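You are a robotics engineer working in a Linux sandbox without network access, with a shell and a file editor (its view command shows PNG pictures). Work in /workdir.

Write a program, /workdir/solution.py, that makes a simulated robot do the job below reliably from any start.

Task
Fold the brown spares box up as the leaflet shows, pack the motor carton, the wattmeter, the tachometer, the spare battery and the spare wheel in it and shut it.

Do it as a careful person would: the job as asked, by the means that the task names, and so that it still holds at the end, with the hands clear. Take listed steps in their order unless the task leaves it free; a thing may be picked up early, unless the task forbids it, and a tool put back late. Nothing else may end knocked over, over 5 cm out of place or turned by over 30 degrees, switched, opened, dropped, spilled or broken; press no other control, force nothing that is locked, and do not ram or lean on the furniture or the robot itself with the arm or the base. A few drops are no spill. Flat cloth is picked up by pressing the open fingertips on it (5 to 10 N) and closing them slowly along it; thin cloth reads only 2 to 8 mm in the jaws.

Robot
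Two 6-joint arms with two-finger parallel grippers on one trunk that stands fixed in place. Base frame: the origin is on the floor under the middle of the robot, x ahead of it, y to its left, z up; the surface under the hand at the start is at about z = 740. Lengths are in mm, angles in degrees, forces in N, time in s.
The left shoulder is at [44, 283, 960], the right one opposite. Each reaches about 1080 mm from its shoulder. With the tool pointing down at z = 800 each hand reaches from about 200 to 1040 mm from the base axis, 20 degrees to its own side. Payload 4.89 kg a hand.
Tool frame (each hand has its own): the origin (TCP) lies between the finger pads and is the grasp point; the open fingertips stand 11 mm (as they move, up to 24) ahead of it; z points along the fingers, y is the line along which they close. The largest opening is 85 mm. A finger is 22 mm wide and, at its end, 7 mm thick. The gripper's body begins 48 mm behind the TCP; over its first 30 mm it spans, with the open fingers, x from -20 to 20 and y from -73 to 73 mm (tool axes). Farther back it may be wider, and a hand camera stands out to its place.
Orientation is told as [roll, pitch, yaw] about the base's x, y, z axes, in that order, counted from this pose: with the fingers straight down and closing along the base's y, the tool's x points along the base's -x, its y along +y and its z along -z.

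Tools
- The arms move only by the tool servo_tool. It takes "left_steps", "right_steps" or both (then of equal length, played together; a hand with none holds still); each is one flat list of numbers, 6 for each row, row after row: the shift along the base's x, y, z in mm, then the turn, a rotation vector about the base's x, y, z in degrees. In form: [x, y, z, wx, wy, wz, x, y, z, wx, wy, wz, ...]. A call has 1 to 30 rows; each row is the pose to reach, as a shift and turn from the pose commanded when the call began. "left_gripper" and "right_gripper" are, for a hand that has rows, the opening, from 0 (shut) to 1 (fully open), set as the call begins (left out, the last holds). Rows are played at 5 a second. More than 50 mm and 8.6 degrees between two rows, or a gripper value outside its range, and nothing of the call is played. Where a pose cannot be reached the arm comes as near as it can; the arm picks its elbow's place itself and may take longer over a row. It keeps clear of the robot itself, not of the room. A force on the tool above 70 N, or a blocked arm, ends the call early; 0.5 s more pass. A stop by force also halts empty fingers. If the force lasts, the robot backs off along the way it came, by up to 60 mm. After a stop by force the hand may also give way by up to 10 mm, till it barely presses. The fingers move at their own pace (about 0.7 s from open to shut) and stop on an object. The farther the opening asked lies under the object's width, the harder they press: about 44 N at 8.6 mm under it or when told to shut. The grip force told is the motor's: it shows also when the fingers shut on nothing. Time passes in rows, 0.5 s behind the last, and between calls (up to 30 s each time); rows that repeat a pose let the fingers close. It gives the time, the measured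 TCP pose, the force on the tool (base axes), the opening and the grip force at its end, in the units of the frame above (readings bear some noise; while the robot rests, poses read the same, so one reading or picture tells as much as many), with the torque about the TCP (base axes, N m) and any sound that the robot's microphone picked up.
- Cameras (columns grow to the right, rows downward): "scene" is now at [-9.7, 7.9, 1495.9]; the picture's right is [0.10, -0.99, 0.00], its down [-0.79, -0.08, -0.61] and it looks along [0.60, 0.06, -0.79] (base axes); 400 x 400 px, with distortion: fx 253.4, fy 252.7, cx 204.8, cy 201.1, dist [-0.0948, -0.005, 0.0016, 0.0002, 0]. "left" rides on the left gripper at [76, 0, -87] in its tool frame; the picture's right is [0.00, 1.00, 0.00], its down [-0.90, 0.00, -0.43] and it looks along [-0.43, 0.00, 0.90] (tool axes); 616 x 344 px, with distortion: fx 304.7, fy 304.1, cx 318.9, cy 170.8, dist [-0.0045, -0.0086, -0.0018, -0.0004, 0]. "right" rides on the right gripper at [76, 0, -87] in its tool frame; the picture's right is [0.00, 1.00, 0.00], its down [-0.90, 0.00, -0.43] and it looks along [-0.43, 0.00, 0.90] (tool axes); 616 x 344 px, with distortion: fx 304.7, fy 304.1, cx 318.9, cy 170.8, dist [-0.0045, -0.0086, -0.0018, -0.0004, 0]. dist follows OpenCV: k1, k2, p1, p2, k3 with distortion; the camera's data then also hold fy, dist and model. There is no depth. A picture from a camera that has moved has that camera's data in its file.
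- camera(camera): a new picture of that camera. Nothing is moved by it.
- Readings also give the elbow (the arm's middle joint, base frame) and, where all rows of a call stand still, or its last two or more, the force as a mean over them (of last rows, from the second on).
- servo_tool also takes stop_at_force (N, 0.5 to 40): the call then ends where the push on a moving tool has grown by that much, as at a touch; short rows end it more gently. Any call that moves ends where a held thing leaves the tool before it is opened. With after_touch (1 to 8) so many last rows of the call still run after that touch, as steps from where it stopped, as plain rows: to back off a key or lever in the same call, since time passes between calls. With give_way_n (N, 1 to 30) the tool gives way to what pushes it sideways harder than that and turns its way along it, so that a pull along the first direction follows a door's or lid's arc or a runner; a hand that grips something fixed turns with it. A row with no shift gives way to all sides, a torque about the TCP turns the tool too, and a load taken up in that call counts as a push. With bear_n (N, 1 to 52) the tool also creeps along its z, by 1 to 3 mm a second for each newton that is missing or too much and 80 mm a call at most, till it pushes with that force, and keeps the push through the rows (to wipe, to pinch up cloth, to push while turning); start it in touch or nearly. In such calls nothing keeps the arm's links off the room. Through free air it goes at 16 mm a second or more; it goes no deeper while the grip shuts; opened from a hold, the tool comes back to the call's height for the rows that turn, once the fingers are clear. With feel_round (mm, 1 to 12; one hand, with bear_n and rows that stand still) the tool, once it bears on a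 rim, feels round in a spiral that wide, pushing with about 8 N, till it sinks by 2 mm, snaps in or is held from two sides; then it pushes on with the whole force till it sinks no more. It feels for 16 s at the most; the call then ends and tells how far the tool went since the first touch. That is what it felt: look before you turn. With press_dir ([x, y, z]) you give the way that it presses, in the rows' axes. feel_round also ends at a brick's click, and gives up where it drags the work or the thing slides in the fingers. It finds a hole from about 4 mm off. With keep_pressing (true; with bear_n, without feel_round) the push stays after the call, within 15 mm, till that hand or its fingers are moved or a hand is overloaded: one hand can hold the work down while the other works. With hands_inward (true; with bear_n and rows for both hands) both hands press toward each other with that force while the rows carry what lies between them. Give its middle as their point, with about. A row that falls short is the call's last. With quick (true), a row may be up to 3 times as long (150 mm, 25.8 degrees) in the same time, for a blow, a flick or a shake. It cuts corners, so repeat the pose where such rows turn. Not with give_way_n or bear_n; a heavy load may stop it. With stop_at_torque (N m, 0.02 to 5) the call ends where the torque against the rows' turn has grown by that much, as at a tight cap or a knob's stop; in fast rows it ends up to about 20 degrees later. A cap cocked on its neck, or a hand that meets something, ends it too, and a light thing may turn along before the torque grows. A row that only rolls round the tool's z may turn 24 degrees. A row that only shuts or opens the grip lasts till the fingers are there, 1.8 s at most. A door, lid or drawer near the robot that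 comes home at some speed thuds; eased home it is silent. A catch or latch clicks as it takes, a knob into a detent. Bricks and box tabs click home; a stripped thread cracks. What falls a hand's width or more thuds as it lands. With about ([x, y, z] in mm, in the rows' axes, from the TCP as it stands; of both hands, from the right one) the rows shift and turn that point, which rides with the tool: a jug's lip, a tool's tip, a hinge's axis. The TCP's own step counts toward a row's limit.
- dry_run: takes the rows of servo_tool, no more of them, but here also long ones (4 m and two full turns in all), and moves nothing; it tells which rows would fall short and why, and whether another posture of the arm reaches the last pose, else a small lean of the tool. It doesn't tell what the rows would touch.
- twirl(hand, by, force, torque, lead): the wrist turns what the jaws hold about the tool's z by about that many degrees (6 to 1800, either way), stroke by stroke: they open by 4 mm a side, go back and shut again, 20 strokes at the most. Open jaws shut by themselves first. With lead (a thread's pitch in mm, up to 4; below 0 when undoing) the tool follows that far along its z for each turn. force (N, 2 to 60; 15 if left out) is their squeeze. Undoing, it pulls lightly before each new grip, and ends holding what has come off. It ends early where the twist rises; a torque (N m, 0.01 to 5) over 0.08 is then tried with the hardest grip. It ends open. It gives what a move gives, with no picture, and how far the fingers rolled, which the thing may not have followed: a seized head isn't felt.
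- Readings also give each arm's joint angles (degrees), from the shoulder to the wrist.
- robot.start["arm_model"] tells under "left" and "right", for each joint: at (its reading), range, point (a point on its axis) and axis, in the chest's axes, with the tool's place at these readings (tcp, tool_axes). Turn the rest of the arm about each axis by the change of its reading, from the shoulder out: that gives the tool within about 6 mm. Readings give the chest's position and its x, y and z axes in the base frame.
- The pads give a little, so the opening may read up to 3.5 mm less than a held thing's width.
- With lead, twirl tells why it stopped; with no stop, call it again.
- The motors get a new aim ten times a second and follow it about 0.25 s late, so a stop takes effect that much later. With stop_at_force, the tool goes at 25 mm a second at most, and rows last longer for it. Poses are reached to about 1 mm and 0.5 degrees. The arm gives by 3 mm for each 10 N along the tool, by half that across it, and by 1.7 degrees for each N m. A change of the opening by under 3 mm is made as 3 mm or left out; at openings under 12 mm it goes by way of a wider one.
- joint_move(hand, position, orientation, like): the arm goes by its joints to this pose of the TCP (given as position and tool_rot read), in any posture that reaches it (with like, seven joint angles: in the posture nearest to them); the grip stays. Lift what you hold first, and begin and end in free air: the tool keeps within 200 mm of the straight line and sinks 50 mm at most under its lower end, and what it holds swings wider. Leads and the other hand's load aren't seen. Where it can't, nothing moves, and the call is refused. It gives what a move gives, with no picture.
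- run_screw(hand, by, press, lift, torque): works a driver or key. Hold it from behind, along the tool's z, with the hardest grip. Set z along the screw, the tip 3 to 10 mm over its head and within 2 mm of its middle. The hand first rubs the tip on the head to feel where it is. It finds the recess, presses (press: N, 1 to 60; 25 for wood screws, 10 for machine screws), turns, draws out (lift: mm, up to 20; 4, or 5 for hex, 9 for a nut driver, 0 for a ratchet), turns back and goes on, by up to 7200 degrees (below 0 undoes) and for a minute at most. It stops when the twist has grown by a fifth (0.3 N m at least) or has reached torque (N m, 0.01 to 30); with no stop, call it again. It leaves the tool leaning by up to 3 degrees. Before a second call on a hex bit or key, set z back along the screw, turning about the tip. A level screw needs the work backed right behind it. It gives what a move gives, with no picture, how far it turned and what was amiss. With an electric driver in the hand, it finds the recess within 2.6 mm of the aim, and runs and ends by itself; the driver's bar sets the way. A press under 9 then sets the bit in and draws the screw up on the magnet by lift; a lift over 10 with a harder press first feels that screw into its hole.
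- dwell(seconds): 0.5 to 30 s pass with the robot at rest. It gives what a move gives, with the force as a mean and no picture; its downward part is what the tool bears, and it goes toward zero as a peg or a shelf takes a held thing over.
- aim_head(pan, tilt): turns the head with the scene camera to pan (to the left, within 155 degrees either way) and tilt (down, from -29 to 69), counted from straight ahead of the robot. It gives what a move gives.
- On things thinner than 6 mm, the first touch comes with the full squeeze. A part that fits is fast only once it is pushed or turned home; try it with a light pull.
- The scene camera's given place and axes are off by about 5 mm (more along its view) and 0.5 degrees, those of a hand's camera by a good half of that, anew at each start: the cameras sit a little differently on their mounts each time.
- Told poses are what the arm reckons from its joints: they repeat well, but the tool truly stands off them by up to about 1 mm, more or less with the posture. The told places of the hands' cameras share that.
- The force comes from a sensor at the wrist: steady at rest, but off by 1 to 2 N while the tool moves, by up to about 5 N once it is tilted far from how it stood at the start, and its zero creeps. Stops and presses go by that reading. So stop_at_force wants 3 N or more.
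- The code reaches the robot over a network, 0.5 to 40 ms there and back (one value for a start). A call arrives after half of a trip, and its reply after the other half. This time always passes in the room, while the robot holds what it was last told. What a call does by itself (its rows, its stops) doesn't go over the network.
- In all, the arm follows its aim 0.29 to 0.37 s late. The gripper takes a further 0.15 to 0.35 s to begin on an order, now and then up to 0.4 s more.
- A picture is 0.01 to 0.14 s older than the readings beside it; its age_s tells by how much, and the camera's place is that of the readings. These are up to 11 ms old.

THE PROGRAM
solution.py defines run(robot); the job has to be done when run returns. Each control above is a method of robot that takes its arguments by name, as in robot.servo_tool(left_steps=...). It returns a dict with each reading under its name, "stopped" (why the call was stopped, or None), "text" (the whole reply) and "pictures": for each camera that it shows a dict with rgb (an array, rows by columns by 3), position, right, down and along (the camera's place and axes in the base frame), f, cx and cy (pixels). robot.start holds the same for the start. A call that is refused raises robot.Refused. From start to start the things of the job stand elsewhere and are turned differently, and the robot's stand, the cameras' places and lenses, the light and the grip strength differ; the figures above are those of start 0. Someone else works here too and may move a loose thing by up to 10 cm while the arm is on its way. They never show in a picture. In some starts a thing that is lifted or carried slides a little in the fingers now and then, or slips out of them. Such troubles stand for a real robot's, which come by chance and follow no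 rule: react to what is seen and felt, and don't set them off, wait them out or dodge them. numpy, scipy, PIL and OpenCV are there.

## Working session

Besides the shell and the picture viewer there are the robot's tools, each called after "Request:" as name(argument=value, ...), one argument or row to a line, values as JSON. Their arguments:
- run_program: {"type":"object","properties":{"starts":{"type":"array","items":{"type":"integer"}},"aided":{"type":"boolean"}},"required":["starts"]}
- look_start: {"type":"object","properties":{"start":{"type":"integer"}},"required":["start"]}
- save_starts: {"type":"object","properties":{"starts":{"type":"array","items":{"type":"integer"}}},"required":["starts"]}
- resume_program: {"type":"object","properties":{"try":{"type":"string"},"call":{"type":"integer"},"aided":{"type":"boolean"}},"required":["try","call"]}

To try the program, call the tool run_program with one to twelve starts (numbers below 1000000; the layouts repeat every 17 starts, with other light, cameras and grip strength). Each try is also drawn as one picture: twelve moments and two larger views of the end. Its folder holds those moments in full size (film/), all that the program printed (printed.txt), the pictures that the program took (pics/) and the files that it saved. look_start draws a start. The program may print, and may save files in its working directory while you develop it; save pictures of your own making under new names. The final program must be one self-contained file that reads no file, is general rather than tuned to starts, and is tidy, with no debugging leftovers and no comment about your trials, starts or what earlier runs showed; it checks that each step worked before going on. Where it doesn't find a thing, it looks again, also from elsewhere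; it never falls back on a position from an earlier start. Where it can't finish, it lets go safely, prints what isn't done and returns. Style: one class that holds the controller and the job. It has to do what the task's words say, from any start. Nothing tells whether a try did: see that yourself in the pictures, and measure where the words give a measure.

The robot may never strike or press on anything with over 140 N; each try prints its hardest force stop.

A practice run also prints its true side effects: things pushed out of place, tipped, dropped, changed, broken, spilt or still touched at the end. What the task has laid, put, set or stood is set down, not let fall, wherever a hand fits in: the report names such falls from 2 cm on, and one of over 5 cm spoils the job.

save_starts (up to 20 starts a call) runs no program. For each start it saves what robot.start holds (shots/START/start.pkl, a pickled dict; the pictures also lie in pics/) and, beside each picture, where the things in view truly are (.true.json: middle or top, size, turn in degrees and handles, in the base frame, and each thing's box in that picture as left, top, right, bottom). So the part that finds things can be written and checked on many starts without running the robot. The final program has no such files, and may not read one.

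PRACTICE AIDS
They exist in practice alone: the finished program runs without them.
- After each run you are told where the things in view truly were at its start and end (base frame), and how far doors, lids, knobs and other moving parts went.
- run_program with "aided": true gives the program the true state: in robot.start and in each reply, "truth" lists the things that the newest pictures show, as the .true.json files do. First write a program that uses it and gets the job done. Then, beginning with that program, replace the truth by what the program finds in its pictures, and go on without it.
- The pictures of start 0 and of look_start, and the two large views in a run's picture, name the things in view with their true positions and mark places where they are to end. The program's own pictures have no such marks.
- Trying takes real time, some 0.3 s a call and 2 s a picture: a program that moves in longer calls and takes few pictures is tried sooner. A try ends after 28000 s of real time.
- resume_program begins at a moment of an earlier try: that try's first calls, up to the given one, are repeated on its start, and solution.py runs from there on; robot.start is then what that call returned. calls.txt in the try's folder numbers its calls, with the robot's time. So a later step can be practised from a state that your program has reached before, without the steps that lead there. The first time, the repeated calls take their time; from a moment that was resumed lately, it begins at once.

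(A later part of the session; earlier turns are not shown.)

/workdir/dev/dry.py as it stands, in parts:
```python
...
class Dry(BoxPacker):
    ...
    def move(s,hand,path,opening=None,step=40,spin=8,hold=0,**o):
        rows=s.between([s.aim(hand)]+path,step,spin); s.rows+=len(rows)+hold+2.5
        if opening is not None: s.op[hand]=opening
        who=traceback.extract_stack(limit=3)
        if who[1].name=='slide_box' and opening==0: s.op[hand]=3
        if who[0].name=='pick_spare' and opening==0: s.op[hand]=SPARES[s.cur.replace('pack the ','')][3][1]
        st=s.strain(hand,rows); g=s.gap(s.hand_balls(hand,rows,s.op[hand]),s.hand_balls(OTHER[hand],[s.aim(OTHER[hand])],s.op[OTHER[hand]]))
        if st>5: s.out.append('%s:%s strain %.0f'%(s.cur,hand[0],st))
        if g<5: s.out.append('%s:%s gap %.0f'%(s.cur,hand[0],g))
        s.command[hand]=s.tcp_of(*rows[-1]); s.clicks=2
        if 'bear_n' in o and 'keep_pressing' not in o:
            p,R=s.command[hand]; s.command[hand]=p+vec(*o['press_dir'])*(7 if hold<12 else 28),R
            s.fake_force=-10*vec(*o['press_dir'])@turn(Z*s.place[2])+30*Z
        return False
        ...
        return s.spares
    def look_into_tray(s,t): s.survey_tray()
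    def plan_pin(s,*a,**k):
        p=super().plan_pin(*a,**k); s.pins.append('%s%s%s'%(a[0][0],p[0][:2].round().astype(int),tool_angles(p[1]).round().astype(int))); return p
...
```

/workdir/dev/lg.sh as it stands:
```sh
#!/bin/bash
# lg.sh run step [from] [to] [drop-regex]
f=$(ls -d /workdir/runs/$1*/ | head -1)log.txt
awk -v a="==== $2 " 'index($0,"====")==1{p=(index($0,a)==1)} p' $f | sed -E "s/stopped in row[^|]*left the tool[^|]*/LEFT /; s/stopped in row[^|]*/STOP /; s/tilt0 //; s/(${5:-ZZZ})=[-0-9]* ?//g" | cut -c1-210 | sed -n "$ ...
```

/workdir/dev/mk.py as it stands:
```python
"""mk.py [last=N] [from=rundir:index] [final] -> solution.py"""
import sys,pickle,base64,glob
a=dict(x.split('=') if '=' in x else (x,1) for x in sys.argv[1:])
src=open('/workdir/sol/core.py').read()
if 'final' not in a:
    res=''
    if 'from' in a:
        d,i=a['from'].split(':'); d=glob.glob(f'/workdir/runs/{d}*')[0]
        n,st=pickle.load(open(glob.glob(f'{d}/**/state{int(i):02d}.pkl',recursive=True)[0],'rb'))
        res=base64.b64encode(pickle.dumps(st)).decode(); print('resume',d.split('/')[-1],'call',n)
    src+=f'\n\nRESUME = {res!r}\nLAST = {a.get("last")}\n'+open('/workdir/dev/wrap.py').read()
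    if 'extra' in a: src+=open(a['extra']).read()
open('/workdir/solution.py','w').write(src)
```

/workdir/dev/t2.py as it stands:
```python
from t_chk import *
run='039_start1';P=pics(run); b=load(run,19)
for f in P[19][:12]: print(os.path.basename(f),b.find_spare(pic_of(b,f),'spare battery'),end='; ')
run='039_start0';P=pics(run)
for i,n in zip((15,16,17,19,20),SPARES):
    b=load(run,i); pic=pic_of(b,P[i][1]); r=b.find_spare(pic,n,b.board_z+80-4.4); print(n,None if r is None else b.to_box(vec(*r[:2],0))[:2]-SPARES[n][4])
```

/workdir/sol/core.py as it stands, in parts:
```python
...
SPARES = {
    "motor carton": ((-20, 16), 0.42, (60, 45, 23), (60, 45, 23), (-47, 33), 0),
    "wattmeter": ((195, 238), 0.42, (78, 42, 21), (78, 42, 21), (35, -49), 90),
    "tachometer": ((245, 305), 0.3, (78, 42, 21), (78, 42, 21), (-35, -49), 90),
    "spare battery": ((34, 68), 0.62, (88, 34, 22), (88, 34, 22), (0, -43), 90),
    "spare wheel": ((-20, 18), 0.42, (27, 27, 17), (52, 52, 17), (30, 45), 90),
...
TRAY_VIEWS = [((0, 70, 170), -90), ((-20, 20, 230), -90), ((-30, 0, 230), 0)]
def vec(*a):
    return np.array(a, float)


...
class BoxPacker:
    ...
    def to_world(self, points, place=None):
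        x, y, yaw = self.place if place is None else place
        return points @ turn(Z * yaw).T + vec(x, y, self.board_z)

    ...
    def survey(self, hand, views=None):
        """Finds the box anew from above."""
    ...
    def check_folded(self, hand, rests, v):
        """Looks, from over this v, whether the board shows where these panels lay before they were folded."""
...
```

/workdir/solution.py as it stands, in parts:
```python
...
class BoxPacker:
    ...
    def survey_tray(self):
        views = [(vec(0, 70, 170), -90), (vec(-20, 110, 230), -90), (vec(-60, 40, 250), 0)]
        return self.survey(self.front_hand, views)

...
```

```bash
cd /workdir && sed -i 's/(value > 1.05 \* nearby) \& (in_hue/(value > np.maximum(1.05 * nearby, 0.65)) \& (in_hue/' sol/core.py && cd dev && python3 t2.py && python3 - <<'E'
s=open('dry.py').read()
s=s.replace("    def look_into_tray(s,t): s.survey_tray()\n","""    def check_folded(s,hand,rests,v):
        s.angles.update(rests); s.survey(hand,[((0, v, 220), -90 if v > 0 else 90)])
    def check_packed(s,names):
        s.survey(s.front_hand,TRAY_VIEWS)
        for m in names: s.spares[m]=vec(*s.to_world(vec(*SPARES[m][4],0))[:2],SPARES[m][5]+s.place[2])
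    def find_spare(s,*a): return None
""").replace("(7 if hold<12 else 28)","7")
open('dry.py','w').write(s)
E
python3 dry.py 0 13 2>&1 | cut -c1-400; cd ..; python3 dev/mk.py
```

```text
313_left.png [735.3 128.1   2.3]; 315_left.png [737.3 123.7   2.6]; 317_left.png [735.2 128.1   2.4]; 320_left.png [737.7 124.    2.9]; 322_left.png [734.6 128.    1.2]; 324_left.png [737.3 124.1   2.2]; 326_left.png [734.6 128.3   2.6]; 330_left.png [737.7 123.9   2.7]; 332_left.png [734.5 127.8   2. ]; 341_left.png [748.1 189.3   2.3]; 343_left.png [745.8 188.5   0.3]; 345_left.png [748.3 185.4   2.6]; motor carton [2.3 1.7]
wattmeter [ 0.9 -0.1]
tachometer [ 0.  -0.3]
spare battery [0. 1.]
spare wheel [ 0.3 -0.4]
The box is folded, packed and shut.
0 | time 616 cpu 2 | slide[0. 0.] | way1 | slide[ 1. 27.]
     l[35 65][  0 -25   0] l[-30  65][  0 -25   0] r[  0 -65][ 0 20  0] l[ 0 30][  0 -20   0] r[  0 -50][ 0 20  0] l[ -8 -22][-45 -20   0] l[  0 -25][  0 -20   0] l[  10 -195][  0 -20   0] l[  -2 -189][  0 -20   0] l[   0 -235][-45 -20   0] l[  0 -25][  0 -30   0]
The box is folded, packed and shut.
13 | time 634 cpu 2 | slide[ -72. -101.] | way-1 | slide[-0. 90.]
     l[35 65][  0 -25   0] l[-30  65][  0 -25   0] r[  0 -65][ 0 20  0] l[ 0 30][  0 -20   0] r[  0 -50][ 0 20  0] l[ -8 -22][-45 -20   0] l[  0 -25][  0 -20   0] l[  10 -195][  0 -20   0] l[  -2 -189][  0 -20   0] l[   0 -235][ 45 -20   0] l[  0 -25][  0 -30   0]
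```

Request:
run_program(
  starts=[13,2,3,5,7,14],
  aided=true,
)

```text
start 13: the program ran to its end; ended at 822 s after 353 calls; force stops 0; side effects: none; picture: runs/042_start13/film.png
truly, at the start (base frame, mm): brown spares box middle [784.0, -20.0, 756.0], turned -179.0 degrees; motor carton middle [866.0, 336.0, 766.0], turned -89.0 degrees; brown spares box inside top [784.0, -21.0, 758.0], turned -179.0 degrees; wattmeter middle [776.0, 334.0, 765.0], turned -89.0 degrees; tachometer middle [686.0, 332.0, 765.0], turned -89.0 degrees; spare battery middle [930.0, 244.0, 766.0], turned -76.0 degrees; spare wheel middle [698.0, 234.0, 763.0], turned -89.0 degrees; brown spares box right back ear middle [669.0, -145.0, 756.0], turned to 0.0 degrees (shut 90.0, open 0.0); brown spares box right side middle [666.0, -22.0, 756.0], turned to 0.0 degrees (shut 90.0, open 0.0); brown spares box right lid wing middle [682.0, -267.0, 756.0], turned to 0.0 degrees (shut 90.0, open 0.0); brown spares box right front ear middle [663.0, 100.0, 756.0], turned to -0.0 degrees (shut 90.0, open 0.0); brown spares box back wall middle [787.0, -143.0, 756.0], turned to -0.0 degrees (shut 90.0, open 0.0); packing board middle [780.0, -61.0, 747.0], turned -89.0 degrees; brown spares box lid middle [789.0, -261.0, 756.0], turned to 0.0 degrees (shut 90.0, open 0.0); brown spares box front wall middle [781.0, 104.0, 756.0], turned to -0.0 degrees (shut 90.0, open 0.0); brown spares box wall top middle [781.0, 134.0, 756.0], turned to -0.0 degrees (shut 90.0, open 0.0)
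truly, at the end (base frame, mm): brown spares box middle [724.0, -32.0, 756.0], turned -179.0 degrees; motor carton middle [678.0, 2.0, 769.0], turned 2.0 degrees; brown spares box inside top [724.0, -33.0, 758.0], turned -179.0 degrees; wattmeter middle [782.0, -80.0, 768.0], turned -88.0 degrees; tachometer middle [668.0, -82.0, 768.0], turned -90.0 degrees; spare battery middle [725.0, -77.0, 769.0], turned -89.0 degrees; spare wheel middle [753.0, 14.0, 766.0], turned -134.0 degrees; brown spares box wall top middle [722.0, 62.0, 810.0], turned to 78.6 degrees (shut 90.0, open 0.0); brown spares box lid middle [724.0, -36.0, 808.0], turned to 90.8 degrees (shut 90.0, open 0.0); brown spares box front wall middle [722.0, 65.0, 783.0], turned to 89.6 degrees (shut 90.0, open 0.0); brown spares box inner wall middle [722.0, 58.0, 785.0], turned to 100.5 degrees (shut 90.0, open 0.0); brown spares box lid flap middle [722.0, 55.0, 784.0], turned to 89.5 degrees (shut 90.0, open 0.0); brown spares box left lid wing middle [810.0, -31.0, 787.0], turned to 94.8 degrees (shut 90.0, open 0.0); brown spares box right lid wing middle [638.0, -35.0, 787.0], turned to 92.3 degrees (shut 90.0, open 0.0); brown spares box left side middle [816.0, -30.0, 783.0], turned to 89.3 degrees (shut 90.0, open 0.0); brown spares box right side middle [633.0, -34.0, 783.0], turned to 89.3 degrees (shut 90.0, open 0.0)
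truly, parts that move: brown spares box right back ear turns from 90 (shut) to 0 (open) degrees: 0 at the start, -26.7 to 147.9 on the way, 84.9 at the end; brown spares box right side turns from 90 (shut) to 0 (open) degrees: 0 at the start, 0 to 145.9 on the way, 89.3 at the end; brown spares box right lid wing turns from 90 (shut) to 0 (open) degrees: 0 at the start, 0 to 158 on the way, 92.3 at the end; brown spares box right front ear turns from 90 (shut) to 0 (open) degrees: -0 at the start, -26.8 to 148.2 on the way, 89.6 at the end; brown spares box back wall turns from 90 (shut) to 0 (open) degrees: -0 at the start, -0.1 to 90.5 on the way, 35.8 at the end; brown spares box lid turns from 90 (shut) to 0 (open) degrees: 0 at the start, -0.1 to 90.8 on the way, 90.8 at the end; brown spares box front wall turns from 90 (shut) to 0 (open) degrees: -0 at the start, -0 to 93 on the way, 89.6 at the end; brown spares box wall top turns from 90 (shut) to 0 (open) degrees: -0 at the start, -0 to 80.4 on the way, 78.6 at the end
The box is folded, packed and shut.
t=822

start 2: the program ran to its end; ended at 637 s after 304 calls; force stops 0; side effects: none; picture: runs/042_start2/film.png
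truly, at the start (base frame, mm): brown spares box middle [735.0, -49.0, 756.0], turned -179.0 degrees; motor carton middle [818.0, 306.0, 766.0], turned -89.0 degrees; brown spares box inside top [735.0, -50.0, 758.0], turned -179.0 degrees; wattmeter middle [728.0, 304.0, 765.0], turned -89.0 degrees; tachometer middle [638.0, 303.0, 765.0], turned -89.0 degrees; spare battery middle [890.0, 234.0, 766.0], turned -61.0 degrees; spare wheel middle [650.0, 205.0, 763.0], turned -89.0 degrees; brown spares box right side middle [617.0, -51.0, 756.0], turned to 0.0 degrees (shut 90.0, open 0.0); brown spares box right back ear middle [619.0, -174.0, 756.0], turned to 0.0 degrees (shut 90.0, open 0.0); brown spares box right front ear middle [615.0, 71.0, 756.0], turned to -0.0 degrees (shut 90.0, open 0.0); packing board middle [731.0, -91.0, 747.0], turned -89.0 degrees; brown spares box back wall middle [737.0, -172.0, 756.0], turned to -0.0 degrees (shut 90.0, open 0.0); brown spares box right lid wing middle [632.0, -296.0, 756.0], turned to 0.0 degrees (shut 90.0, open 0.0); brown spares box front wall middle [733.0, 74.0, 756.0], turned to -0.0 degrees (shut 90.0, open 0.0); brown spares box lid middle [740.0, -290.0, 756.0], turned to 0.0 degrees (shut 90.0, open 0.0); brown spares box wall top middle [732.0, 104.0, 756.0], turned to -0.0 degrees (shut 90.0, open 0.0)
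truly, at the end (base frame, mm): brown spares box middle [700.0, -137.0, 756.0], turned 179.0 degrees; brown spares box inside top [700.0, -138.0, 758.0], turned 179.0 degrees; wattmeter middle [729.0, 304.0, 765.0], turned -89.0 degrees; spare battery middle [891.0, 233.0, 766.0], turned -61.0 degrees; spare wheel middle [651.0, 204.0, 763.0], turned -89.0 degrees; brown spares box inner wall middle [703.0, 0.0, 795.0], turned to 71.9 degrees (shut 90.0, open 0.0); brown spares box left front ear middle [769.0, -42.0, 787.0], turned to 83.5 degrees (shut 90.0, open 0.0); brown spares box front wall middle [703.0, -14.0, 762.0], turned to 12.9 degrees (shut 90.0, open 0.0); brown spares box right front ear middle [638.0, -40.0, 785.0], turned to 85.6 degrees (shut 90.0, open 0.0); brown spares box wall top middle [704.0, 14.0, 771.0], turned to 40.4 degrees (shut 90.0, open 0.0); brown spares box right back ear middle [633.0, -231.0, 785.0], turned to 83.8 degrees (shut 90.0, open 0.0); brown spares box left back ear middle [765.0, -235.0, 787.0], turned to 82.9 degrees (shut 90.0, open 0.0); packing board middle [732.0, -91.0, 747.0], turned -89.0 degrees; brown spares box back wall middle [697.0, -260.0, 757.0], turned to 0.2 degrees (shut 90.0, open 0.0); brown spares box right side middle [606.0, -134.0, 783.0], turned to 85.4 degrees (shut 90.0, open 0.0); brown spares box left side middle [796.0, -139.0, 783.0], turned to 81.0 degrees (shut 90.0, open 0.0)
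truly, parts that move: brown spares box right side turns from 90 (shut) to 0 (open) degrees: 0 at the start, 0 to 146.3 on the way, 85.4 at the end; brown spares box right back ear turns from 90 (shut) to 0 (open) degrees: 0 at the start, -27.9 to 147.5 on the way, 83.8 at the end; brown spares box right front ear turns from 90 (shut) to 0 (open) degrees: -0 at the start, -27.9 to 150 on the way, 85.6 at the end; brown spares box back wall turns from 90 (shut) to 0 (open) degrees: -0 at the start, -0.1 to 0.3 on the way, 0.2 at the end; brown spares box right lid wing turns from 90 (shut) to 0 (open) degrees: 0 at the start, 0 to 0 on the way, -0 at the end; brown spares box front wall turns from 90 (shut) to 0 (open) degrees: -0 at the start, -0 to 93.1 on the way, 12.9 at the end; brown spares box lid turns from 90 (shut) to 0 (open) degrees: 0 at the start, -0.3 to 0 on the way, -0.2 at the end; brown spares box wall top turns from 90 (shut) to 0 (open) degrees: -0 at the start, -0 to 74.2 on the way, 40.4 at the end
Trying to fold and lock the front wall: the tabs did not click home.
Trying to fold and lock the front wall: the tabs did not click home.
Trying to fold and lock the front wall: the tabs did not click home.
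Stopped: could not fold and lock the front wall. Not done: fold and lock the front wall, make room for the lid, fold the back wall, lay the lid back, fold the near wing, fold the far wing, fold the flap, stand the lid up, pack the motor carton, pack the wattmeter, pack the tachometer, spread the meters, pack the spare battery, pack the spare wheel, check the packing, shut the lid.
t=637

start 3: the program ran to its end; ended at 792 s after 346 calls; force stops 0; side effects: none; picture: runs/042_start3/film.png
truly, at the start (base frame, mm): brown spares box middle [687.0, -125.0, 756.0], turned -179.0 degrees; motor carton middle [774.0, 229.0, 766.0], turned -89.0 degrees; brown spares box inside top [687.0, -127.0, 758.0], turned -179.0 degrees; wattmeter middle [684.0, 228.0, 765.0], turned -89.0 degrees; tachometer middle [594.0, 227.0, 765.0], turned -89.0 degrees; spare battery middle [846.0, 131.0, 766.0], turned 56.0 degrees; spare wheel middle [605.0, 129.0, 763.0], turned -89.0 degrees; brown spares box right back ear middle [570.0, -249.0, 756.0], turned to 0.0 degrees (shut 90.0, open 0.0); brown spares box right side middle [569.0, -127.0, 756.0], turned to 0.0 degrees (shut 90.0, open 0.0); brown spares box back wall middle [688.0, -249.0, 756.0], turned to -0.0 degrees (shut 90.0, open 0.0); packing board middle [683.0, -167.0, 747.0], turned -89.0 degrees; brown spares box right lid wing middle [582.0, -371.0, 756.0], turned to 0.0 degrees (shut 90.0, open 0.0); brown spares box lid middle [690.0, -367.0, 756.0], turned to 0.0 degrees (shut 90.0, open 0.0); brown spares box left back ear middle [806.0, -247.0, 756.0], turned to 0.0 degrees (shut 90.0, open 0.0); brown spares box right front ear middle [568.0, -4.0, 756.0], turned to -0.0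 degrees (shut 90.0, open 0.0); brown spares box left side middle [805.0, -124.0, 756.0], turned to 0.0 degrees (shut 90.0, open 0.0)
truly, at the end (base frame, mm): brown spares box middle [676.0, -81.0, 756.0], turned -180.0 degrees; motor carton middle [631.0, -49.0, 769.0], turned 0.0 degrees; brown spares box inside top [676.0, -83.0, 758.0], turned -180.0 degrees; wattmeter middle [734.0, -131.0, 768.0], turned -89.0 degrees; tachometer middle [620.0, -130.0, 768.0], turned -91.0 degrees; spare battery middle [678.0, -129.0, 769.0], turned -90.0 degrees; spare wheel middle [707.0, -36.0, 766.0], turned -135.0 degrees; brown spares box wall top middle [676.0, 12.0, 810.0], turned to 79.1 degrees (shut 90.0, open 0.0); brown spares box lid middle [676.0, -86.0, 808.0], turned to 90.8 degrees (shut 90.0, open 0.0); brown spares box front wall middle [676.0, 16.0, 783.0], turned to 89.6 degrees (shut 90.0, open 0.0); brown spares box inner wall middle [676.0, 9.0, 785.0], turned to 100.0 degrees (shut 90.0, open 0.0); brown spares box lid flap middle [676.0, 5.0, 785.0], turned to 89.5 degrees (shut 90.0, open 0.0); brown spares box left lid wing middle [762.0, -82.0, 787.0], turned to 93.5 degrees (shut 90.0, open 0.0); brown spares box right lid wing middle [591.0, -83.0, 787.0], turned to 93.7 degrees (shut 90.0, open 0.0); brown spares box left side middle [768.0, -81.0, 783.0], turned to 89.3 degrees (shut 90.0, open 0.0); brown spares box right side middle [584.0, -82.0, 783.0], turned to 89.3 degrees (shut 90.0, open 0.0)
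truly, parts that move: brown spares box right back ear turns from 90 (shut) to 0 (open) degrees: 0 at the start, -27.9 to 145.4 on the way, 84.1 at the end; brown spares box right side turns from 90 (shut) to 0 (open) degrees: 0 at the start, 0 to 146.9 on the way, 89.3 at the end; brown spares box back wall turns from 90 (shut) to 0 (open) degrees: -0 at the start, -0.1 to 90.5 on the way, 36 at the end; brown spares box right lid wing turns from 90 (shut) to 0 (open) degrees: 0 at the start, 0 to 160.3 on the way, 93.7 at the end; brown spares box lid turns from 90 (shut) to 0 (open) degrees: 0 at the start, -0.7 to 90.8 on the way, 90.8 at the end; brown spares box left back ear turns from 90 (shut) to 0 (open) degrees: 0 at the start, -23.5 to 148.2 on the way, 84.1 at the end; brown spares box right front ear turns from 90 (shut) to 0 (open) degrees: -0 at the start, -27.9 to 147.4 on the way, 89.6 at the end; brown spares box left side turns from 90 (shut) to 0 (open) degrees: 0 at the start, 0 to 144.8 on the way, 89.3 at the end
The box is folded, packed and shut.
t=792

start 5: the program ran to its end; ended at 764 s after 339 calls; force stops 0; side effects: none; picture: runs/042_start5/film.png
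truly, at the start (base frame, mm): brown spares box middle [677.0, 57.0, 756.0], turned 180.0 degrees; motor carton middle [769.0, 409.0, 766.0], turned -90.0 degrees; brown spares box inside top [677.0, 55.0, 758.0], turned 180.0 degrees; wattmeter middle [679.0, 410.0, 765.0], turned -90.0 degrees; tachometer middle [589.0, 411.0, 765.0], turned -90.0 degrees; spare battery middle [827.0, 286.0, 766.0], turned -32.0 degrees; spare wheel middle [599.0, 313.0, 763.0], turned -90.0 degrees; brown spares box right back ear middle [558.0, -65.0, 756.0], turned to 0.0 degrees (shut 90.0, open 0.0); brown spares box back wall middle [676.0, -66.0, 756.0], turned to -0.0 degrees (shut 90.0, open 0.0); brown spares box right side middle [558.0, 58.0, 756.0], turned to 0.0 degrees (shut 90.0, open 0.0); brown spares box right lid wing middle [567.0, -187.0, 756.0], turned to 0.0 degrees (shut 90.0, open 0.0); packing board middle [671.0, 15.0, 747.0], turned -90.0 degrees; brown spares box lid middle [675.0, -184.0, 756.0], turned to 0.0 degrees (shut 90.0, open 0.0); brown spares box left back ear middle [794.0, -67.0, 756.0], turned to 0.0 degrees (shut 90.0, open 0.0); brown spares box right front ear middle [560.0, 180.0, 756.0], turned to -0.0 degrees (shut 90.0, open 0.0); brown spares box left lid wing middle [782.0, -189.0, 756.0], turned to 0.0 degrees (shut 90.0, open 0.0)
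truly, at the end (base frame, mm): brown spares box middle [667.0, 60.0, 756.0], turned 180.0 degrees; motor carton middle [621.0, 93.0, 769.0], turned -1.0 degrees; brown spares box inside top [667.0, 58.0, 758.0], turned 180.0 degrees; wattmeter middle [723.0, 10.0, 768.0], turned -89.0 degrees; tachometer middle [609.0, 11.0, 768.0], turned -92.0 degrees; spare battery middle [667.0, 15.0, 769.0], turned -91.0 degrees; spare wheel middle [698.0, 105.0, 766.0], turned -135.0 degrees; brown spares box wall top middle [667.0, 153.0, 810.0], turned to 78.2 degrees (shut 90.0, open 0.0); brown spares box lid middle [667.0, 55.0, 808.0], turned to 91.1 degrees (shut 90.0, open 0.0); brown spares box front wall middle [667.0, 157.0, 783.0], turned to 89.6 degrees (shut 90.0, open 0.0); brown spares box inner wall middle [667.0, 150.0, 785.0], turned to 100.8 degrees (shut 90.0, open 0.0); brown spares box lid flap middle [667.0, 146.0, 784.0], turned to 89.1 degrees (shut 90.0, open 0.0); brown spares box left lid wing middle [752.0, 58.0, 787.0], turned to 95.7 degrees (shut 90.0, open 0.0); brown spares box right lid wing middle [581.0, 59.0, 787.0], turned to 92.9 degrees (shut 90.0, open 0.0); brown spares box right side middle [575.0, 61.0, 783.0], turned to 89.4 degrees (shut 90.0, open 0.0); brown spares box left side middle [759.0, 59.0, 783.0], turned to 89.4 degrees (shut 90.0, open 0.0)
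truly, parts that move: brown spares box right back ear turns from 90 (shut) to 0 (open) degrees: 0 at the start, -30.4 to 146.5 on the way, 84.1 at the end; brown spares box back wall turns from 90 (shut) to 0 (open) degrees: -0 at the start, -0 to 90.5 on the way, 36 at the end; brown spares box right side turns from 90 (shut) to 0 (open) degrees: 0 at the start, 0 to 147.5 on the way, 89.4 at the end; brown spares box right lid wing turns from 90 (shut) to 0 (open) degrees: 0 at the start, 0 to 159 on the way, 92.9 at the end; brown spares box lid turns from 90 (shut) to 0 (open) degrees: 0 at the start, -0.3 to 91.1 on the way, 91.1 at the end; brown spares box left back ear turns from 90 (shut) to 0 (open) degrees: 0 at the start, -27.3 to 147.7 on the way, 84.1 at the end; brown spares box right front ear turns from 90 (shut) to 0 (open) degrees: -0 at the start, -30.4 to 150.1 on the way, 89.6 at the end; brown spares box left lid wing turns from 90 (shut) to 0 (open) degrees: 0 at the start, 0 to 163.6 on the way, 95.7 at the end
The box is folded, packed and shut.
t=764

start 7: the program ran to its end; ended at 791 s after 359 calls; force stops 0; side effects: none; picture: runs/042_start7/film.png
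truly, at the start (base frame, mm): brown spares box middle [743.0, -117.0, 756.0], turned -180.0 degrees; motor carton middle [832.0, 236.0, 766.0], turned -90.0 degrees; brown spares box inside top [743.0, -119.0, 758.0], turned -180.0 degrees; wattmeter middle [742.0, 236.0, 765.0], turned -90.0 degrees; tachometer middle [652.0, 236.0, 765.0], turned -90.0 degrees; spare battery middle [805.0, 141.0, 766.0], turned 0.0 degrees; spare wheel middle [662.0, 138.0, 763.0], turned -90.0 degrees; brown spares box right side middle [625.0, -117.0, 756.0], turned to 0.0 degrees (shut 90.0, open 0.0); brown spares box right front ear middle [625.0, 5.0, 756.0], turned to -0.0 degrees (shut 90.0, open 0.0); brown spares box right back ear middle [625.0, -240.0, 756.0], turned to 0.0 degrees (shut 90.0, open 0.0); packing board middle [738.0, -159.0, 747.0], turned -90.0 degrees; brown spares box front wall middle [743.0, 6.0, 756.0], turned to -0.0 degrees (shut 90.0, open 0.0); brown spares box wall top middle [743.0, 36.0, 756.0], turned to -0.0 degrees (shut 90.0, open 0.0); brown spares box back wall middle [743.0, -240.0, 756.0], turned to -0.0 degrees (shut 90.0, open 0.0); brown spares box inner wall middle [743.0, 66.0, 756.0], turned to 0.0 degrees (shut 90.0, open 0.0); brown spares box left side middle [861.0, -117.0, 756.0], turned to 0.0 degrees (shut 90.0, open 0.0)
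truly, at the end (base frame, mm): brown spares box middle [682.0, -85.0, 756.0], turned 180.0 degrees; motor carton middle [635.0, -51.0, 769.0], turned 0.0 degrees; brown spares box inside top [682.0, -87.0, 758.0], turned 180.0 degrees; wattmeter middle [738.0, -134.0, 768.0], turned -89.0 degrees; tachometer middle [623.0, -134.0, 768.0], turned -91.0 degrees; spare battery middle [681.0, -131.0, 769.0], turned -90.0 degrees; spare wheel middle [711.0, -41.0, 766.0], turned -135.0 degrees; brown spares box wall top middle [682.0, 8.0, 810.0], turned to 78.3 degrees (shut 90.0, open 0.0); brown spares box lid middle [682.0, -90.0, 807.0], turned to 91.4 degrees (shut 90.0, open 0.0); brown spares box front wall middle [682.0, 12.0, 783.0], turned to 89.6 degrees (shut 90.0, open 0.0); brown spares box inner wall middle [682.0, 5.0, 785.0], turned to 100.8 degrees (shut 90.0, open 0.0); brown spares box lid flap middle [682.0, 1.0, 783.0], turned to 88.8 degrees (shut 90.0, open 0.0); brown spares box right lid wing middle [595.0, -87.0, 786.0], turned to 92.0 degrees (shut 90.0, open 0.0); brown spares box left lid wing middle [766.0, -87.0, 786.0], turned to 96.1 degrees (shut 90.0, open 0.0); brown spares box right side middle [590.0, -85.0, 783.0], turned to 89.6 degrees (shut 90.0, open 0.0); brown spares box left side middle [774.0, -85.0, 783.0], turned to 89.4 degrees (shut 90.0, open 0.0)
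truly, parts that move: brown spares box right side turns from 90 (shut) to 0 (open) degrees: 0 at the start, 0 to 145.9 on the way, 89.6 at the end; brown spares box right front ear turns from 90 (shut) to 0 (open) degrees: -0 at the start, -26.6 to 148.8 on the way, 89.6 at the end; brown spares box right back ear turns from 90 (shut) to 0 (open) degrees: 0 at the start, -26.6 to 150.4 on the way, 85.7 at the end; brown spares box front wall turns from 90 (shut) to 0 (open) degrees: -0 at the start, -0 to 93.2 on the way, 89.6 at the end; brown spares box wall top turns from 90 (shut) to 0 (open) degrees: -0 at the start, -0 to 80.1 on the way, 78.3 at the end; brown spares box back wall turns from 90 (shut) to 0 (open) degrees: -0 at the start, -0 to 90.5 on the way, 36 at the end; brown spares box inner wall turns from 90 (shut) to 0 (open) degrees: 0 at the start, 0 to 119.8 on the way, 100.8 at the end; brown spares box left side turns from 90 (shut) to 0 (open) degrees: 0 at the start, 0 to 146.8 on the way, 89.4 at the end
Trying to pack the wattmeter: a finger came down on the wattmeter.
The box is folded, packed and shut.
t=791

start 14: the program ran to its end; ended at 684 s after 300 calls; force stops 0; side effects: none; picture: runs/042_start14/film.png
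truly, at the start (base frame, mm): brown spares box middle [628.0, -81.0, 756.0], turned -180.0 degrees; motor carton middle [716.0, 273.0, 766.0], turned -90.0 degrees; brown spares box inside top [628.0, -83.0, 758.0], turned -180.0 degrees; wattmeter middle [626.0, 272.0, 765.0], turned -90.0 degrees; tachometer middle [536.0, 272.0, 765.0], turned -90.0 degrees; spare battery middle [820.0, 174.0, 757.0], turned 91.0 degrees; spare wheel middle [546.0, 174.0, 763.0], turned -90.0 degrees; brown spares box back wall middle [628.0, -204.0, 756.0], turned to -0.0 degrees (shut 90.0, open 0.0); brown spares box left back ear middle [746.0, -203.0, 756.0], turned to 0.0 degrees (shut 90.0, open 0.0); packing board middle [623.0, -123.0, 747.0], turned -90.0 degrees; brown spares box left side middle [746.0, -80.0, 756.0], turned to 0.0 degrees (shut 90.0, open 0.0); brown spares box lid middle [629.0, -322.0, 756.0], turned to 0.0 degrees (shut 90.0, open 0.0); brown spares box right back ear middle [510.0, -204.0, 756.0], turned to 0.0 degrees (shut 90.0, open 0.0); brown spares box left lid wing middle [737.0, -325.0, 756.0], turned to 0.0 degrees (shut 90.0, open 0.0); brown spares box right side middle [510.0, -82.0, 756.0], turned to 0.0 degrees (shut 90.0, open 0.0); spares box leaflet middle [937.0, -146.0, 873.0], turned -93.0 degrees
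truly, at the end (base frame, mm): brown spares box middle [644.0, -86.0, 756.0], turned -179.0 degrees; motor carton middle [597.0, -53.0, 769.0], turned 1.0 degrees; brown spares box inside top [644.0, -88.0, 758.0], turned -179.0 degrees; wattmeter middle [702.0, -134.0, 768.0], turned -88.0 degrees; tachometer middle [588.0, -136.0, 768.0], turned -90.0 degrees; spare battery middle [820.0, 174.0, 757.0], turned 91.0 degrees; spare wheel middle [547.0, 174.0, 763.0], turned -90.0 degrees; brown spares box lid flap middle [649.0, -361.0, 924.0], turned to 68.8 degrees (shut 90.0, open 0.0); brown spares box lid middle [648.0, -296.0, 845.0], turned to 2.9 degrees (shut 90.0, open 0.0); brown spares box right lid wing middle [562.0, -288.0, 864.0], turned to 93.9 degrees (shut 90.0, open 0.0); brown spares box left lid wing middle [733.0, -284.0, 864.0], turned to 95.0 degrees (shut 90.0, open 0.0); brown spares box wall top middle [642.0, 8.0, 810.0], turned to 83.4 degrees (shut 90.0, open 0.0); brown spares box front wall middle [642.0, 11.0, 783.0], turned to 89.5 degrees (shut 90.0, open 0.0); brown spares box left side middle [736.0, -84.0, 783.0], turned to 88.9 degrees (shut 90.0, open 0.0); brown spares box back wall middle [646.0, -204.0, 772.0], turned to 36.1 degrees (shut 90.0, open 0.0); spares box leaflet middle [937.0, -146.0, 873.0], turned -93.0 degrees
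truly, parts that move: brown spares box back wall turns from 90 (shut) to 0 (open) degrees: -0 at the start, -0 to 90.5 on the way, 36.1 at the end; brown spares box left back ear turns from 90 (shut) to 0 (open) degrees: 0 at the start, -26.1 to 147.2 on the way, 84.4 at the end; brown spares box left side turns from 90 (shut) to 0 (open) degrees: 0 at the start, 0 to 145.7 on the way, 88.9 at the end; brown spares box lid turns from 90 (shut) to 0 (open) degrees: 0 at the start, -0.2 to 13.2 on the way, 2.9 at the end; brown spares box right back ear turns from 90 (shut) to 0 (open) degrees: 0 at the start, -28 to 146.8 on the way, 84.4 at the end; brown spares box left lid wing turns from 90 (shut) to 0 (open) degrees: 0 at the start, 0 to 162.3 on the way, 95 at the end; brown spares box right side turns from 90 (shut) to 0 (open) degrees: 0 at the start, 0 to 146.9 on the way, 88.9 at the end; brown spares box right lid wing turns from 90 (shut) to 0 (open) degrees: 0 at the start, 0 to 160.4 on the way, 93.9 at the end
Trying to pack the spare battery: the left hand was stopped in row 5 (left hand): the arm was blocked (forearm on something outside); the commanded pose is now the measured one.
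Trying to pack the spare battery: the left hand was stopped in row 5 (left hand): the arm was blocked (forearm on something outside); the commanded pose is now the measured one.
Trying to pack the spare battery: the left hand was stopped in row 5 (left hand): the arm was blocked; the commanded pose is now the measured one.
Stopped: could not pack the spare battery. Not done: pack the spare battery, pack the spare wheel, check the packing, shut the lid.
t=684
```

```bash
cd /workdir; dev/lg.sh 042_start2 6 18 52 'BW|[LR]BE|[LR]S' | cut -c1-150; echo; dev/lg.sh 042_start3 6 20 46 'BW|[LR]BE|[LR]S' | cut -c1-150
```

```text
116 275.6 fold_front_wal L tip[-0.8 94.2 94.3] F[-0.6  2.6  2.2] o44.1 | err[-1.6  1.  -0. ] FW=91 IW=8 LFE=94 RFE=94 WT=10
117 279.0 fold_front_wal L tip[-0.1 59.5 62.5] F[-1.1  5.8  6.9] o54.3 | err[-1.6  1.  -0. ] FW=93 IW=28 LFE=108 RFE=109 WT=50
118 282.1 fold_front_wal L tip[32.2 73.2 60.6] F[-0.6  0.2  4.4] o54.0 | err[-1.6  1.  -0. ] FW=93 IW=30 LFE=109 WT=52
119 283.4 roll_in        L tip[32.3 75.8 57.6] F[ 0.2 -3.   6. ] o54.3 | err[-1.6  1.  -0. ] FW=90 IW=37 LFE=105 RFE=106 WT=52
120 284.7 roll_in        L tip[32.5 75.9 53.4] F[-1.6 -3.6  7.5] o54.7 | err[-1.6  1.  -0. ] FW=90 IW=42 LFE=106 RFE=106 WT=52
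121 286.0 roll_in        L tip[32.4 74.  50.4] F[-0.2 -4.2  8.4] o52.4 | err[-1.6  1.  -0. ] FW=91 IW=49 LFE=107 RFE=108 WT=48
122 287.3 roll_in        L tip[32.4 73.1 47.6] F[-2.1 -3.8 11.8] o47.5 | err[-1.6  1.  -0. ] FW=91 IW=63 LFE=106 RFE=106 WT=39
123 288.6 roll_in        L tip[32.4 74.3 45.6] F[-1.6 -1.2 14.7] o44.5 | err[-1.6  1.  -0. ] FW=91 IW=76 LFE=103 RFE=104 WT=32
125 291.2 roll_in        L tip[32.4 78.7 33.6] F[-0.  -0.6  3.5] o38.4 | err[-1.6  1.  -0. ] FW=90 IW=78 LFE=92 RFE=91 WT=50
126 292.3 roll_in        L tip[32.7 80.9 30.3] F[-0.5 -1.   3.4] o35.7 | err[-1.6  1.  -0. ] FW=89 IW=83 LFE=91 RFE=90 WT=52
127 294.1 roll_in        L tip[32.6 83.  27.3] F[-0.2 -1.2  3.9] o31.9 | err[-1.6  1.  -0. ] FW=89 IW=91 LFE=90 RFE=90 WT=53
129 296.8 roll_in        L tip[32.7 85.4 23.7] F[-1.7 -2.7  1.6] o27.7 | err[-1.6  1.  -0. ] FW=89 IW=102 LFE=89 RFE=89 WT=50
130 298.6 roll_in        L tip[33.  87.1 22.1] F[-0.8 -3.6  2. ] o22.0 | err[-1.6  1.  -0. ] FW=89 IW=109 LFE=90 RFE=90 WT=50
132 301.5 roll_in        L tip[32.9 90.5 20. ] F[-0.2 -4.1  1.1] o17.5 | err[-1.6 -0.  -0. ] FW=90 IW=117 LFE=90 RFE=90 WT=51
133 302.8 lock_tabs      L tip[39.3 92.1 15.8] F[-5.3 -1.9  2. ] o11.8 | err[-2.6 -0.  -0. ] FW=90 IW=121 LFE=90 RFE=90 WT=55
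135 306.1 lock_tabs      L tip[38.4 91.8 25. ] F[ 5.1 -1.8 -4.7] o11.8 | err[-2.6 -0.  -0. ] FW=90 IW=120 LFE=90 RFE=90 WT=55
136 308.2 lock_tabs      L tip[38.3 93.1 25.2] F[ 4.6  0.4 -2.4] o9.1 | err[-1.6 -0.  -0. ] FW=90 IW=121 LFE=90 RFE=90 WT=58
137 309.7 lock_tabs      L tip[38.2 93.1 25. ] F[ 1.1  3.5 13.6] o9.1 | err[-1.6 -0.  -0. ] FW=90 IW=121 LFE=90 RFE=90 WT=59
138 311.0 lock_tabs      L tip[38.3 93.  25. ] F[ 0.1  5.4 28.4] o9.1 | err[-1.6 -0.  -0. ] FW=90 IW=120 LFE=90 RFE=90 WT=60
139 312.3 lock_tabs      L tip[38.4 93.1 24.9] F[-0.8  6.9 39.8] o9.1 | err[-1.6 -0.  -0. ] FW=90 IW=119 LFE=90 RFE=90 WT=60
140 313.4 lock_tabs      L tip[38.5 93.1 24.7] F[-1.3  7.9 47.4] o9.1 | err[-1.6 -0.  -0. ] FW=90 IW=118 LFE=90 RFE=90 WT=61
141 316.6 lock_tabs      L tip[38.  92.8 25.7] F[ 0.3 -1.5  0.1] o14.4 | err[-1.6 -0.  -0. ] FW=90 IW=117 LFE=90 RFE=90 WT=58
142 317.7 lock_tabs      L tip[37.2 91.4 35.1] F[ 0.9 -4.1 -4.2] o14.4 | err[-1.6 -0.  -0. ] FW=90 IW=117 LFE=90 RFE=90 WT=53
143 318.8 lock_tabs      L tip[57.  91.5 25.6] F[-0.7 -3.2 -2.1] o14.4 | err[-1.6 -0.  -0. ] FW=90 IW=119 LFE=90 RFE=90 WT=53
144 321.1 lock_tabs      L tip[57.1 93.3 25.6] F[-1.7  0.6 -2.9] o9.1 | err[-1.6 -0.  -0. ] FW=90 IW=121 LFE=90 RFE=90 WT=58
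145 322.6 lock_tabs      L tip[57.2 93.3 25.6] F[-3.3  2.8 14.7] o9.1 | err[-1.6 -0.  -0. ] FW=90 IW=120 LFE=90 RFE=90 WT=59
146 323.9 lock_tabs      L tip[57.2 93.2 25.5] F[-4.3  4.6 29.2] o9.1 | err[-2.6 -0.  -0. ] FW=90 IW=120 LFE=90 RFE=90 WT=60
147 325.2 lock_tabs      L tip[57.4 93.1 25.3] F[-4.9  5.6 38.5] o9.1 | err[-2.6 -0.  -0. ] FW=90 IW=119 LFE=90 RFE=90 WT=60
148 326.3 lock_tabs      L tip[57.2 93.  25.1] F[-5.2  6.2 46.4] o9.1 | err[-2.6 -0.  -0. ] FW=90 IW=119 LFE=90 RFE=90 WT=61
149 329.3 lock_tabs      L tip[57.1 93.1 25.9] F[-0.1 -1.9 -0.9] o14.4 | err[-2.6  1.  -0. ] FW=90 IW=117 LFE=90 RFE=90 WT=58
150 330.4 lock_tabs      L tip[57.7 91.2 34.5] F[ 0.6 -3.5 -4.5] o14.4 | err[-2.6 -0.  -0. ] FW=90 IW=117 LFE=90 RFE=90 WT=53
151 331.7 lock_tabs      L tip[17.7 91.8 25.8] F[ 2.6 -2.8 -1.4] o14.4 | err[-2.6 -0.  -0. ] FW=90 IW=120 LFE=90 RFE=90 WT=53
152 333.8 lock_tabs      L tip[17.3 93.1 25.8] F[-1.4  0.1 -3. ] o9.1 | err[-2.6 -0.  -0. ] FW=90 IW=121 LFE=90 RFE=90 WT=58
153 335.3 lock_tabs      L tip[17.4 93.  25.7] F[-0.7  4.4 13.5] o9.1 | err[-2.6 -0.  -0. ] FW=90 IW=120 LFE=90 RFE=90 WT=59
154 336.6 lock_tabs      L tip[17.7 92.7 25.2] F[-2.9  6.4 27.3] o9.1 | err[-2.6  1.  -0. ] FW=90 IW=119 LFE=90 RFE=90 WT=60

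109 263.8 fold_front_wal L tip[32.5 72.6 60.2] F[-0.3  1.2  5.6] o54.9 | err[-0.2  0.8 -0. ] FW=93 IW=35 LFE=109 WT=47
110 265.1 roll_in        L tip[32.4 75.1 57.3] F[ 0.9 -2.3  6.6] o55.7 | err[-0.2  0.8 -0. ] FW=91 IW=42 LFE=106 WT=45
111 266.3 roll_in        L tip[32.3 74.6 53.4] F[ 0.  -3.5  9.1] o56.0 | err[-0.2  0.8 -0. ] FW=92 IW=50 LFE=107 RFE=107 WT=41
112 267.6 roll_in        L tip[32.8 73.7 51.5] F[ 0.  -3.  12.5] o53.5 | err[-0.2  0.8 -0. ] FW=92 IW=56 LFE=107 WT=38
113 268.9 roll_in        L tip[32.8 72.4 49.6] F[-0.6 -3.  16.8] o48.7 | err[-0.2  0.8 -0. ] FW=92 IW=67 LFE=106 WT=31
114 270.2 roll_in        L tip[32.7 72.7 47.6] F[-0.7 -3.1 19.8] o45.6 | err[-0.2  0.8 -0. ] FW=92 IW=77 LFE=104 WT=26
115 271.5 roll_in        L tip[32.7 73.5 44.9] F[-2.1 -0.6 23.5] o44.8 | err[-0.2  0.8 -0. ] FW=91 IW=84 LFE=102 WT=22
117 274.1 roll_in        L tip[32.4 79.6 29.1] F[-0.1 -0.6  2.9] o38.1 | err[-0.2  0.8 -0. ] FW=88 IW=90 LFE=89 RFE=89 WT=45
118 275.4 roll_in        L tip[32.5 83.  27.3] F[-2.2 -2.1  4.3] o30.0 | err[-0.2  0.8 -0. ] FW=89 IW=102 LFE=89 RFE=89 WT=43
120 277.8 roll_in        L tip[32.9 85.2 24.7] F[-1.4 -3.8  4.5] o27.7 | err[-0.2  0.8 -0. ] FW=89 IW=107 LFE=90 RFE=90 WT=44
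121 278.8 roll_in        L tip[32.9 86.9 22.5] F[-0.9 -5.8  3.8] o24.1 | err[-0.2  0.8 -0. ] FW=89 IW=110 LFE=90 RFE=90 WT=46
123 281.4 roll_in        L tip[32.8 90.  19.9] F[-0.5 -3.2  1.4] o17.9 | err[-0.2  0.8 -0. ] FW=90 IW=118 LFE=90 RFE=90 WT=49
124 282.7 lock_tabs      L tip[39.2 91.1 15.5] F[-2.7 -3.   2.6] o12.9 | err[-0.2  0.8 -0. ] FW=90 IW=122 LFE=90 RFE=90 WT=52
127 287.5 lock_tabs      L tip[37.9 91.5 26.4] F[ 2.9 -5.5  1. ] o12.0 | err[-0.2  0.8 -0. ] FW=90 IW=121 LFE=90 RFE=90 WT=54
128 289.6 lock_tabs      L tip[37.5 92.8 25.9] F[ 1.8 -3.4  0.6] o9.2 | err[-0.2  0.8 -0. ] FW=90 IW=120 LFE=90 RFE=90 WT=59
129 291.1 lock_tabs      L tip[37.6 92.8 25.6] F[ 0.6 -1.4 18.3] o9.2 | err[-0.2  0.8 -0. ] FW=90 IW=119 LFE=90 RFE=90 WT=60
130 292.4 lock_tabs      L tip[37.1 92.9 21.8] F[-0.1 -0.5 28.4] o9.2 | err[-0.2  0.8 -0. ] FW=90 IW=118 LFE=90 RFE=90 WT=61
131 294.3 lock_tabs      L tip[36.4 92.7 17.6] F[-1.1 -2.  32.6] o9.5 heard: click, click | err[-0.2  0.8 -0. ] FW=90 IW=99 LFE=90 RFE=90 WT=81
132 297.0 lock_tabs      L tip[36.3 93.7 18.2] F[ 1.  -2.   3.4] o13.7 | err[-0.2  0.8 -0. ] FW=90 IW=100 LFE=90 RFE=90 WT=80
133 298.1 lock_tabs      L tip[37.4 92.6 35.7] F[-0.2 -1.8  0.5] o13.7 | err[-0.2  0.8 -0. ] FW=90 IW=100 LFE=90 RFE=90 WT=80
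134 299.6 lock_tabs      L tip[38.  92.7 38.3] F[-0.8 -1.   1.1] o39.5 | err[-0.2  0.8 -0. ] FW=90 IW=100 LFE=90 RFE=90 WT=80
135 301.7 fold_front_wal L tip[40.8 93.2 84.8] F[0.8 0.6 1.3] o39.5 | err[-0.2  0.8 -0. ] FW=90 IW=100 LFE=90 WT=80
136 303.7 fold_front_wal L tip[41.7 92.6 94.6] F[0.9 0.4 0.9] o39.5 | err[-0.2  0.8 -0. ] FW=90 IW=100 LFE=90 WT=80
137 305.2 unpin          R tip[ -0.6 -49.7  84.9] F[ 0.8 -0.  -1. ] o0.0 | err[-0.2  0.8 -0. ] FW=90 IW=100 LFE=90 WT=80
```

```bash
cd /workdir && dev/lg.sh 042_start14 18 1 12 'XX|[LR][BF]E|[LR]S|FW|IW|WT|[LR]LW|LF' | cut -c1-200; grep -n "blocked" runs/042_start14/calls.txt | head -3 | cut -c1-300; python3 - <<'E'
import cv2,glob
fs=sorted(glob.glob('/workdir/runs/042_start14/film/*.png'))
print([f.split('/')[-1] for f in fs])
a=cv2.imread(fs[11]); b=cv2.imread('/workdir/shots/14/pics/000_scene.png')
cv2.imwrite('/workdir/pics/m.png',cv2.hconcat([cv2.resize(x,(640,640),interpolation=cv2.INTER_CUBIC) for x in (a,b)]))
E
```

```text
==== 18 pack the spare battery (call 285)
286 659.5 hover_over     L tip[188.2 244.9  84.9] F[ 0.5 -0.5 -0.3] o85.1 | err[-0.3  0.9 -0.1] L=3 
287 PIC left
    SPARES batt[180.3 252.8]e[-0.1 -3.4 -0.8]
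288 661.9 pick_spare     L tip[180.1 252.5  80.5] F[ 1.4 -0.  -0.4] o54.3 | err[-0.3  0.9 -0.1] L=3 
289 664.3 pick_spare     L tip[175.  237.9  48.5] F[ 0.7  0.1 -0.7] o54.3 the left forearm leant on something, up to 56 N STOP | err[-0.3  0.9 -0.1] L=3 
!!!! RuntimeError('the left hand was STOP 
290 665.6 withdraw       L tip[175.  237.5 110.3] F[ 1.1 -0.3 -0.9] o54.3 | err[-0.3  0.9 -0.1] L=3 
291 667.0 withdraw       R tip[  -1.6 -384.7  110. ] F[-2.   1.6  0.2] o59.9 | err[-0.3  0.9 -0.1] L=3 
292 669.3 hover_over     L tip[179.8 252.7  84.9] F[ 0.6 -0.5 -0.3] o85.1 | err[-0.3  0.9 -0.1] L=3 
293 PIC left
    SPARES batt[180.5 252.9]e[ 0.  -3.3 -0.3]
['00_0s.png', '01_30s.png', '02_58s.png', '03_96s.png', '04_126s.png', '05_166s.png', '06_210s.png', '07_263s.png', '08_328s.png', '09_463s.png', '10_578s.png', '11_684s.png']
```

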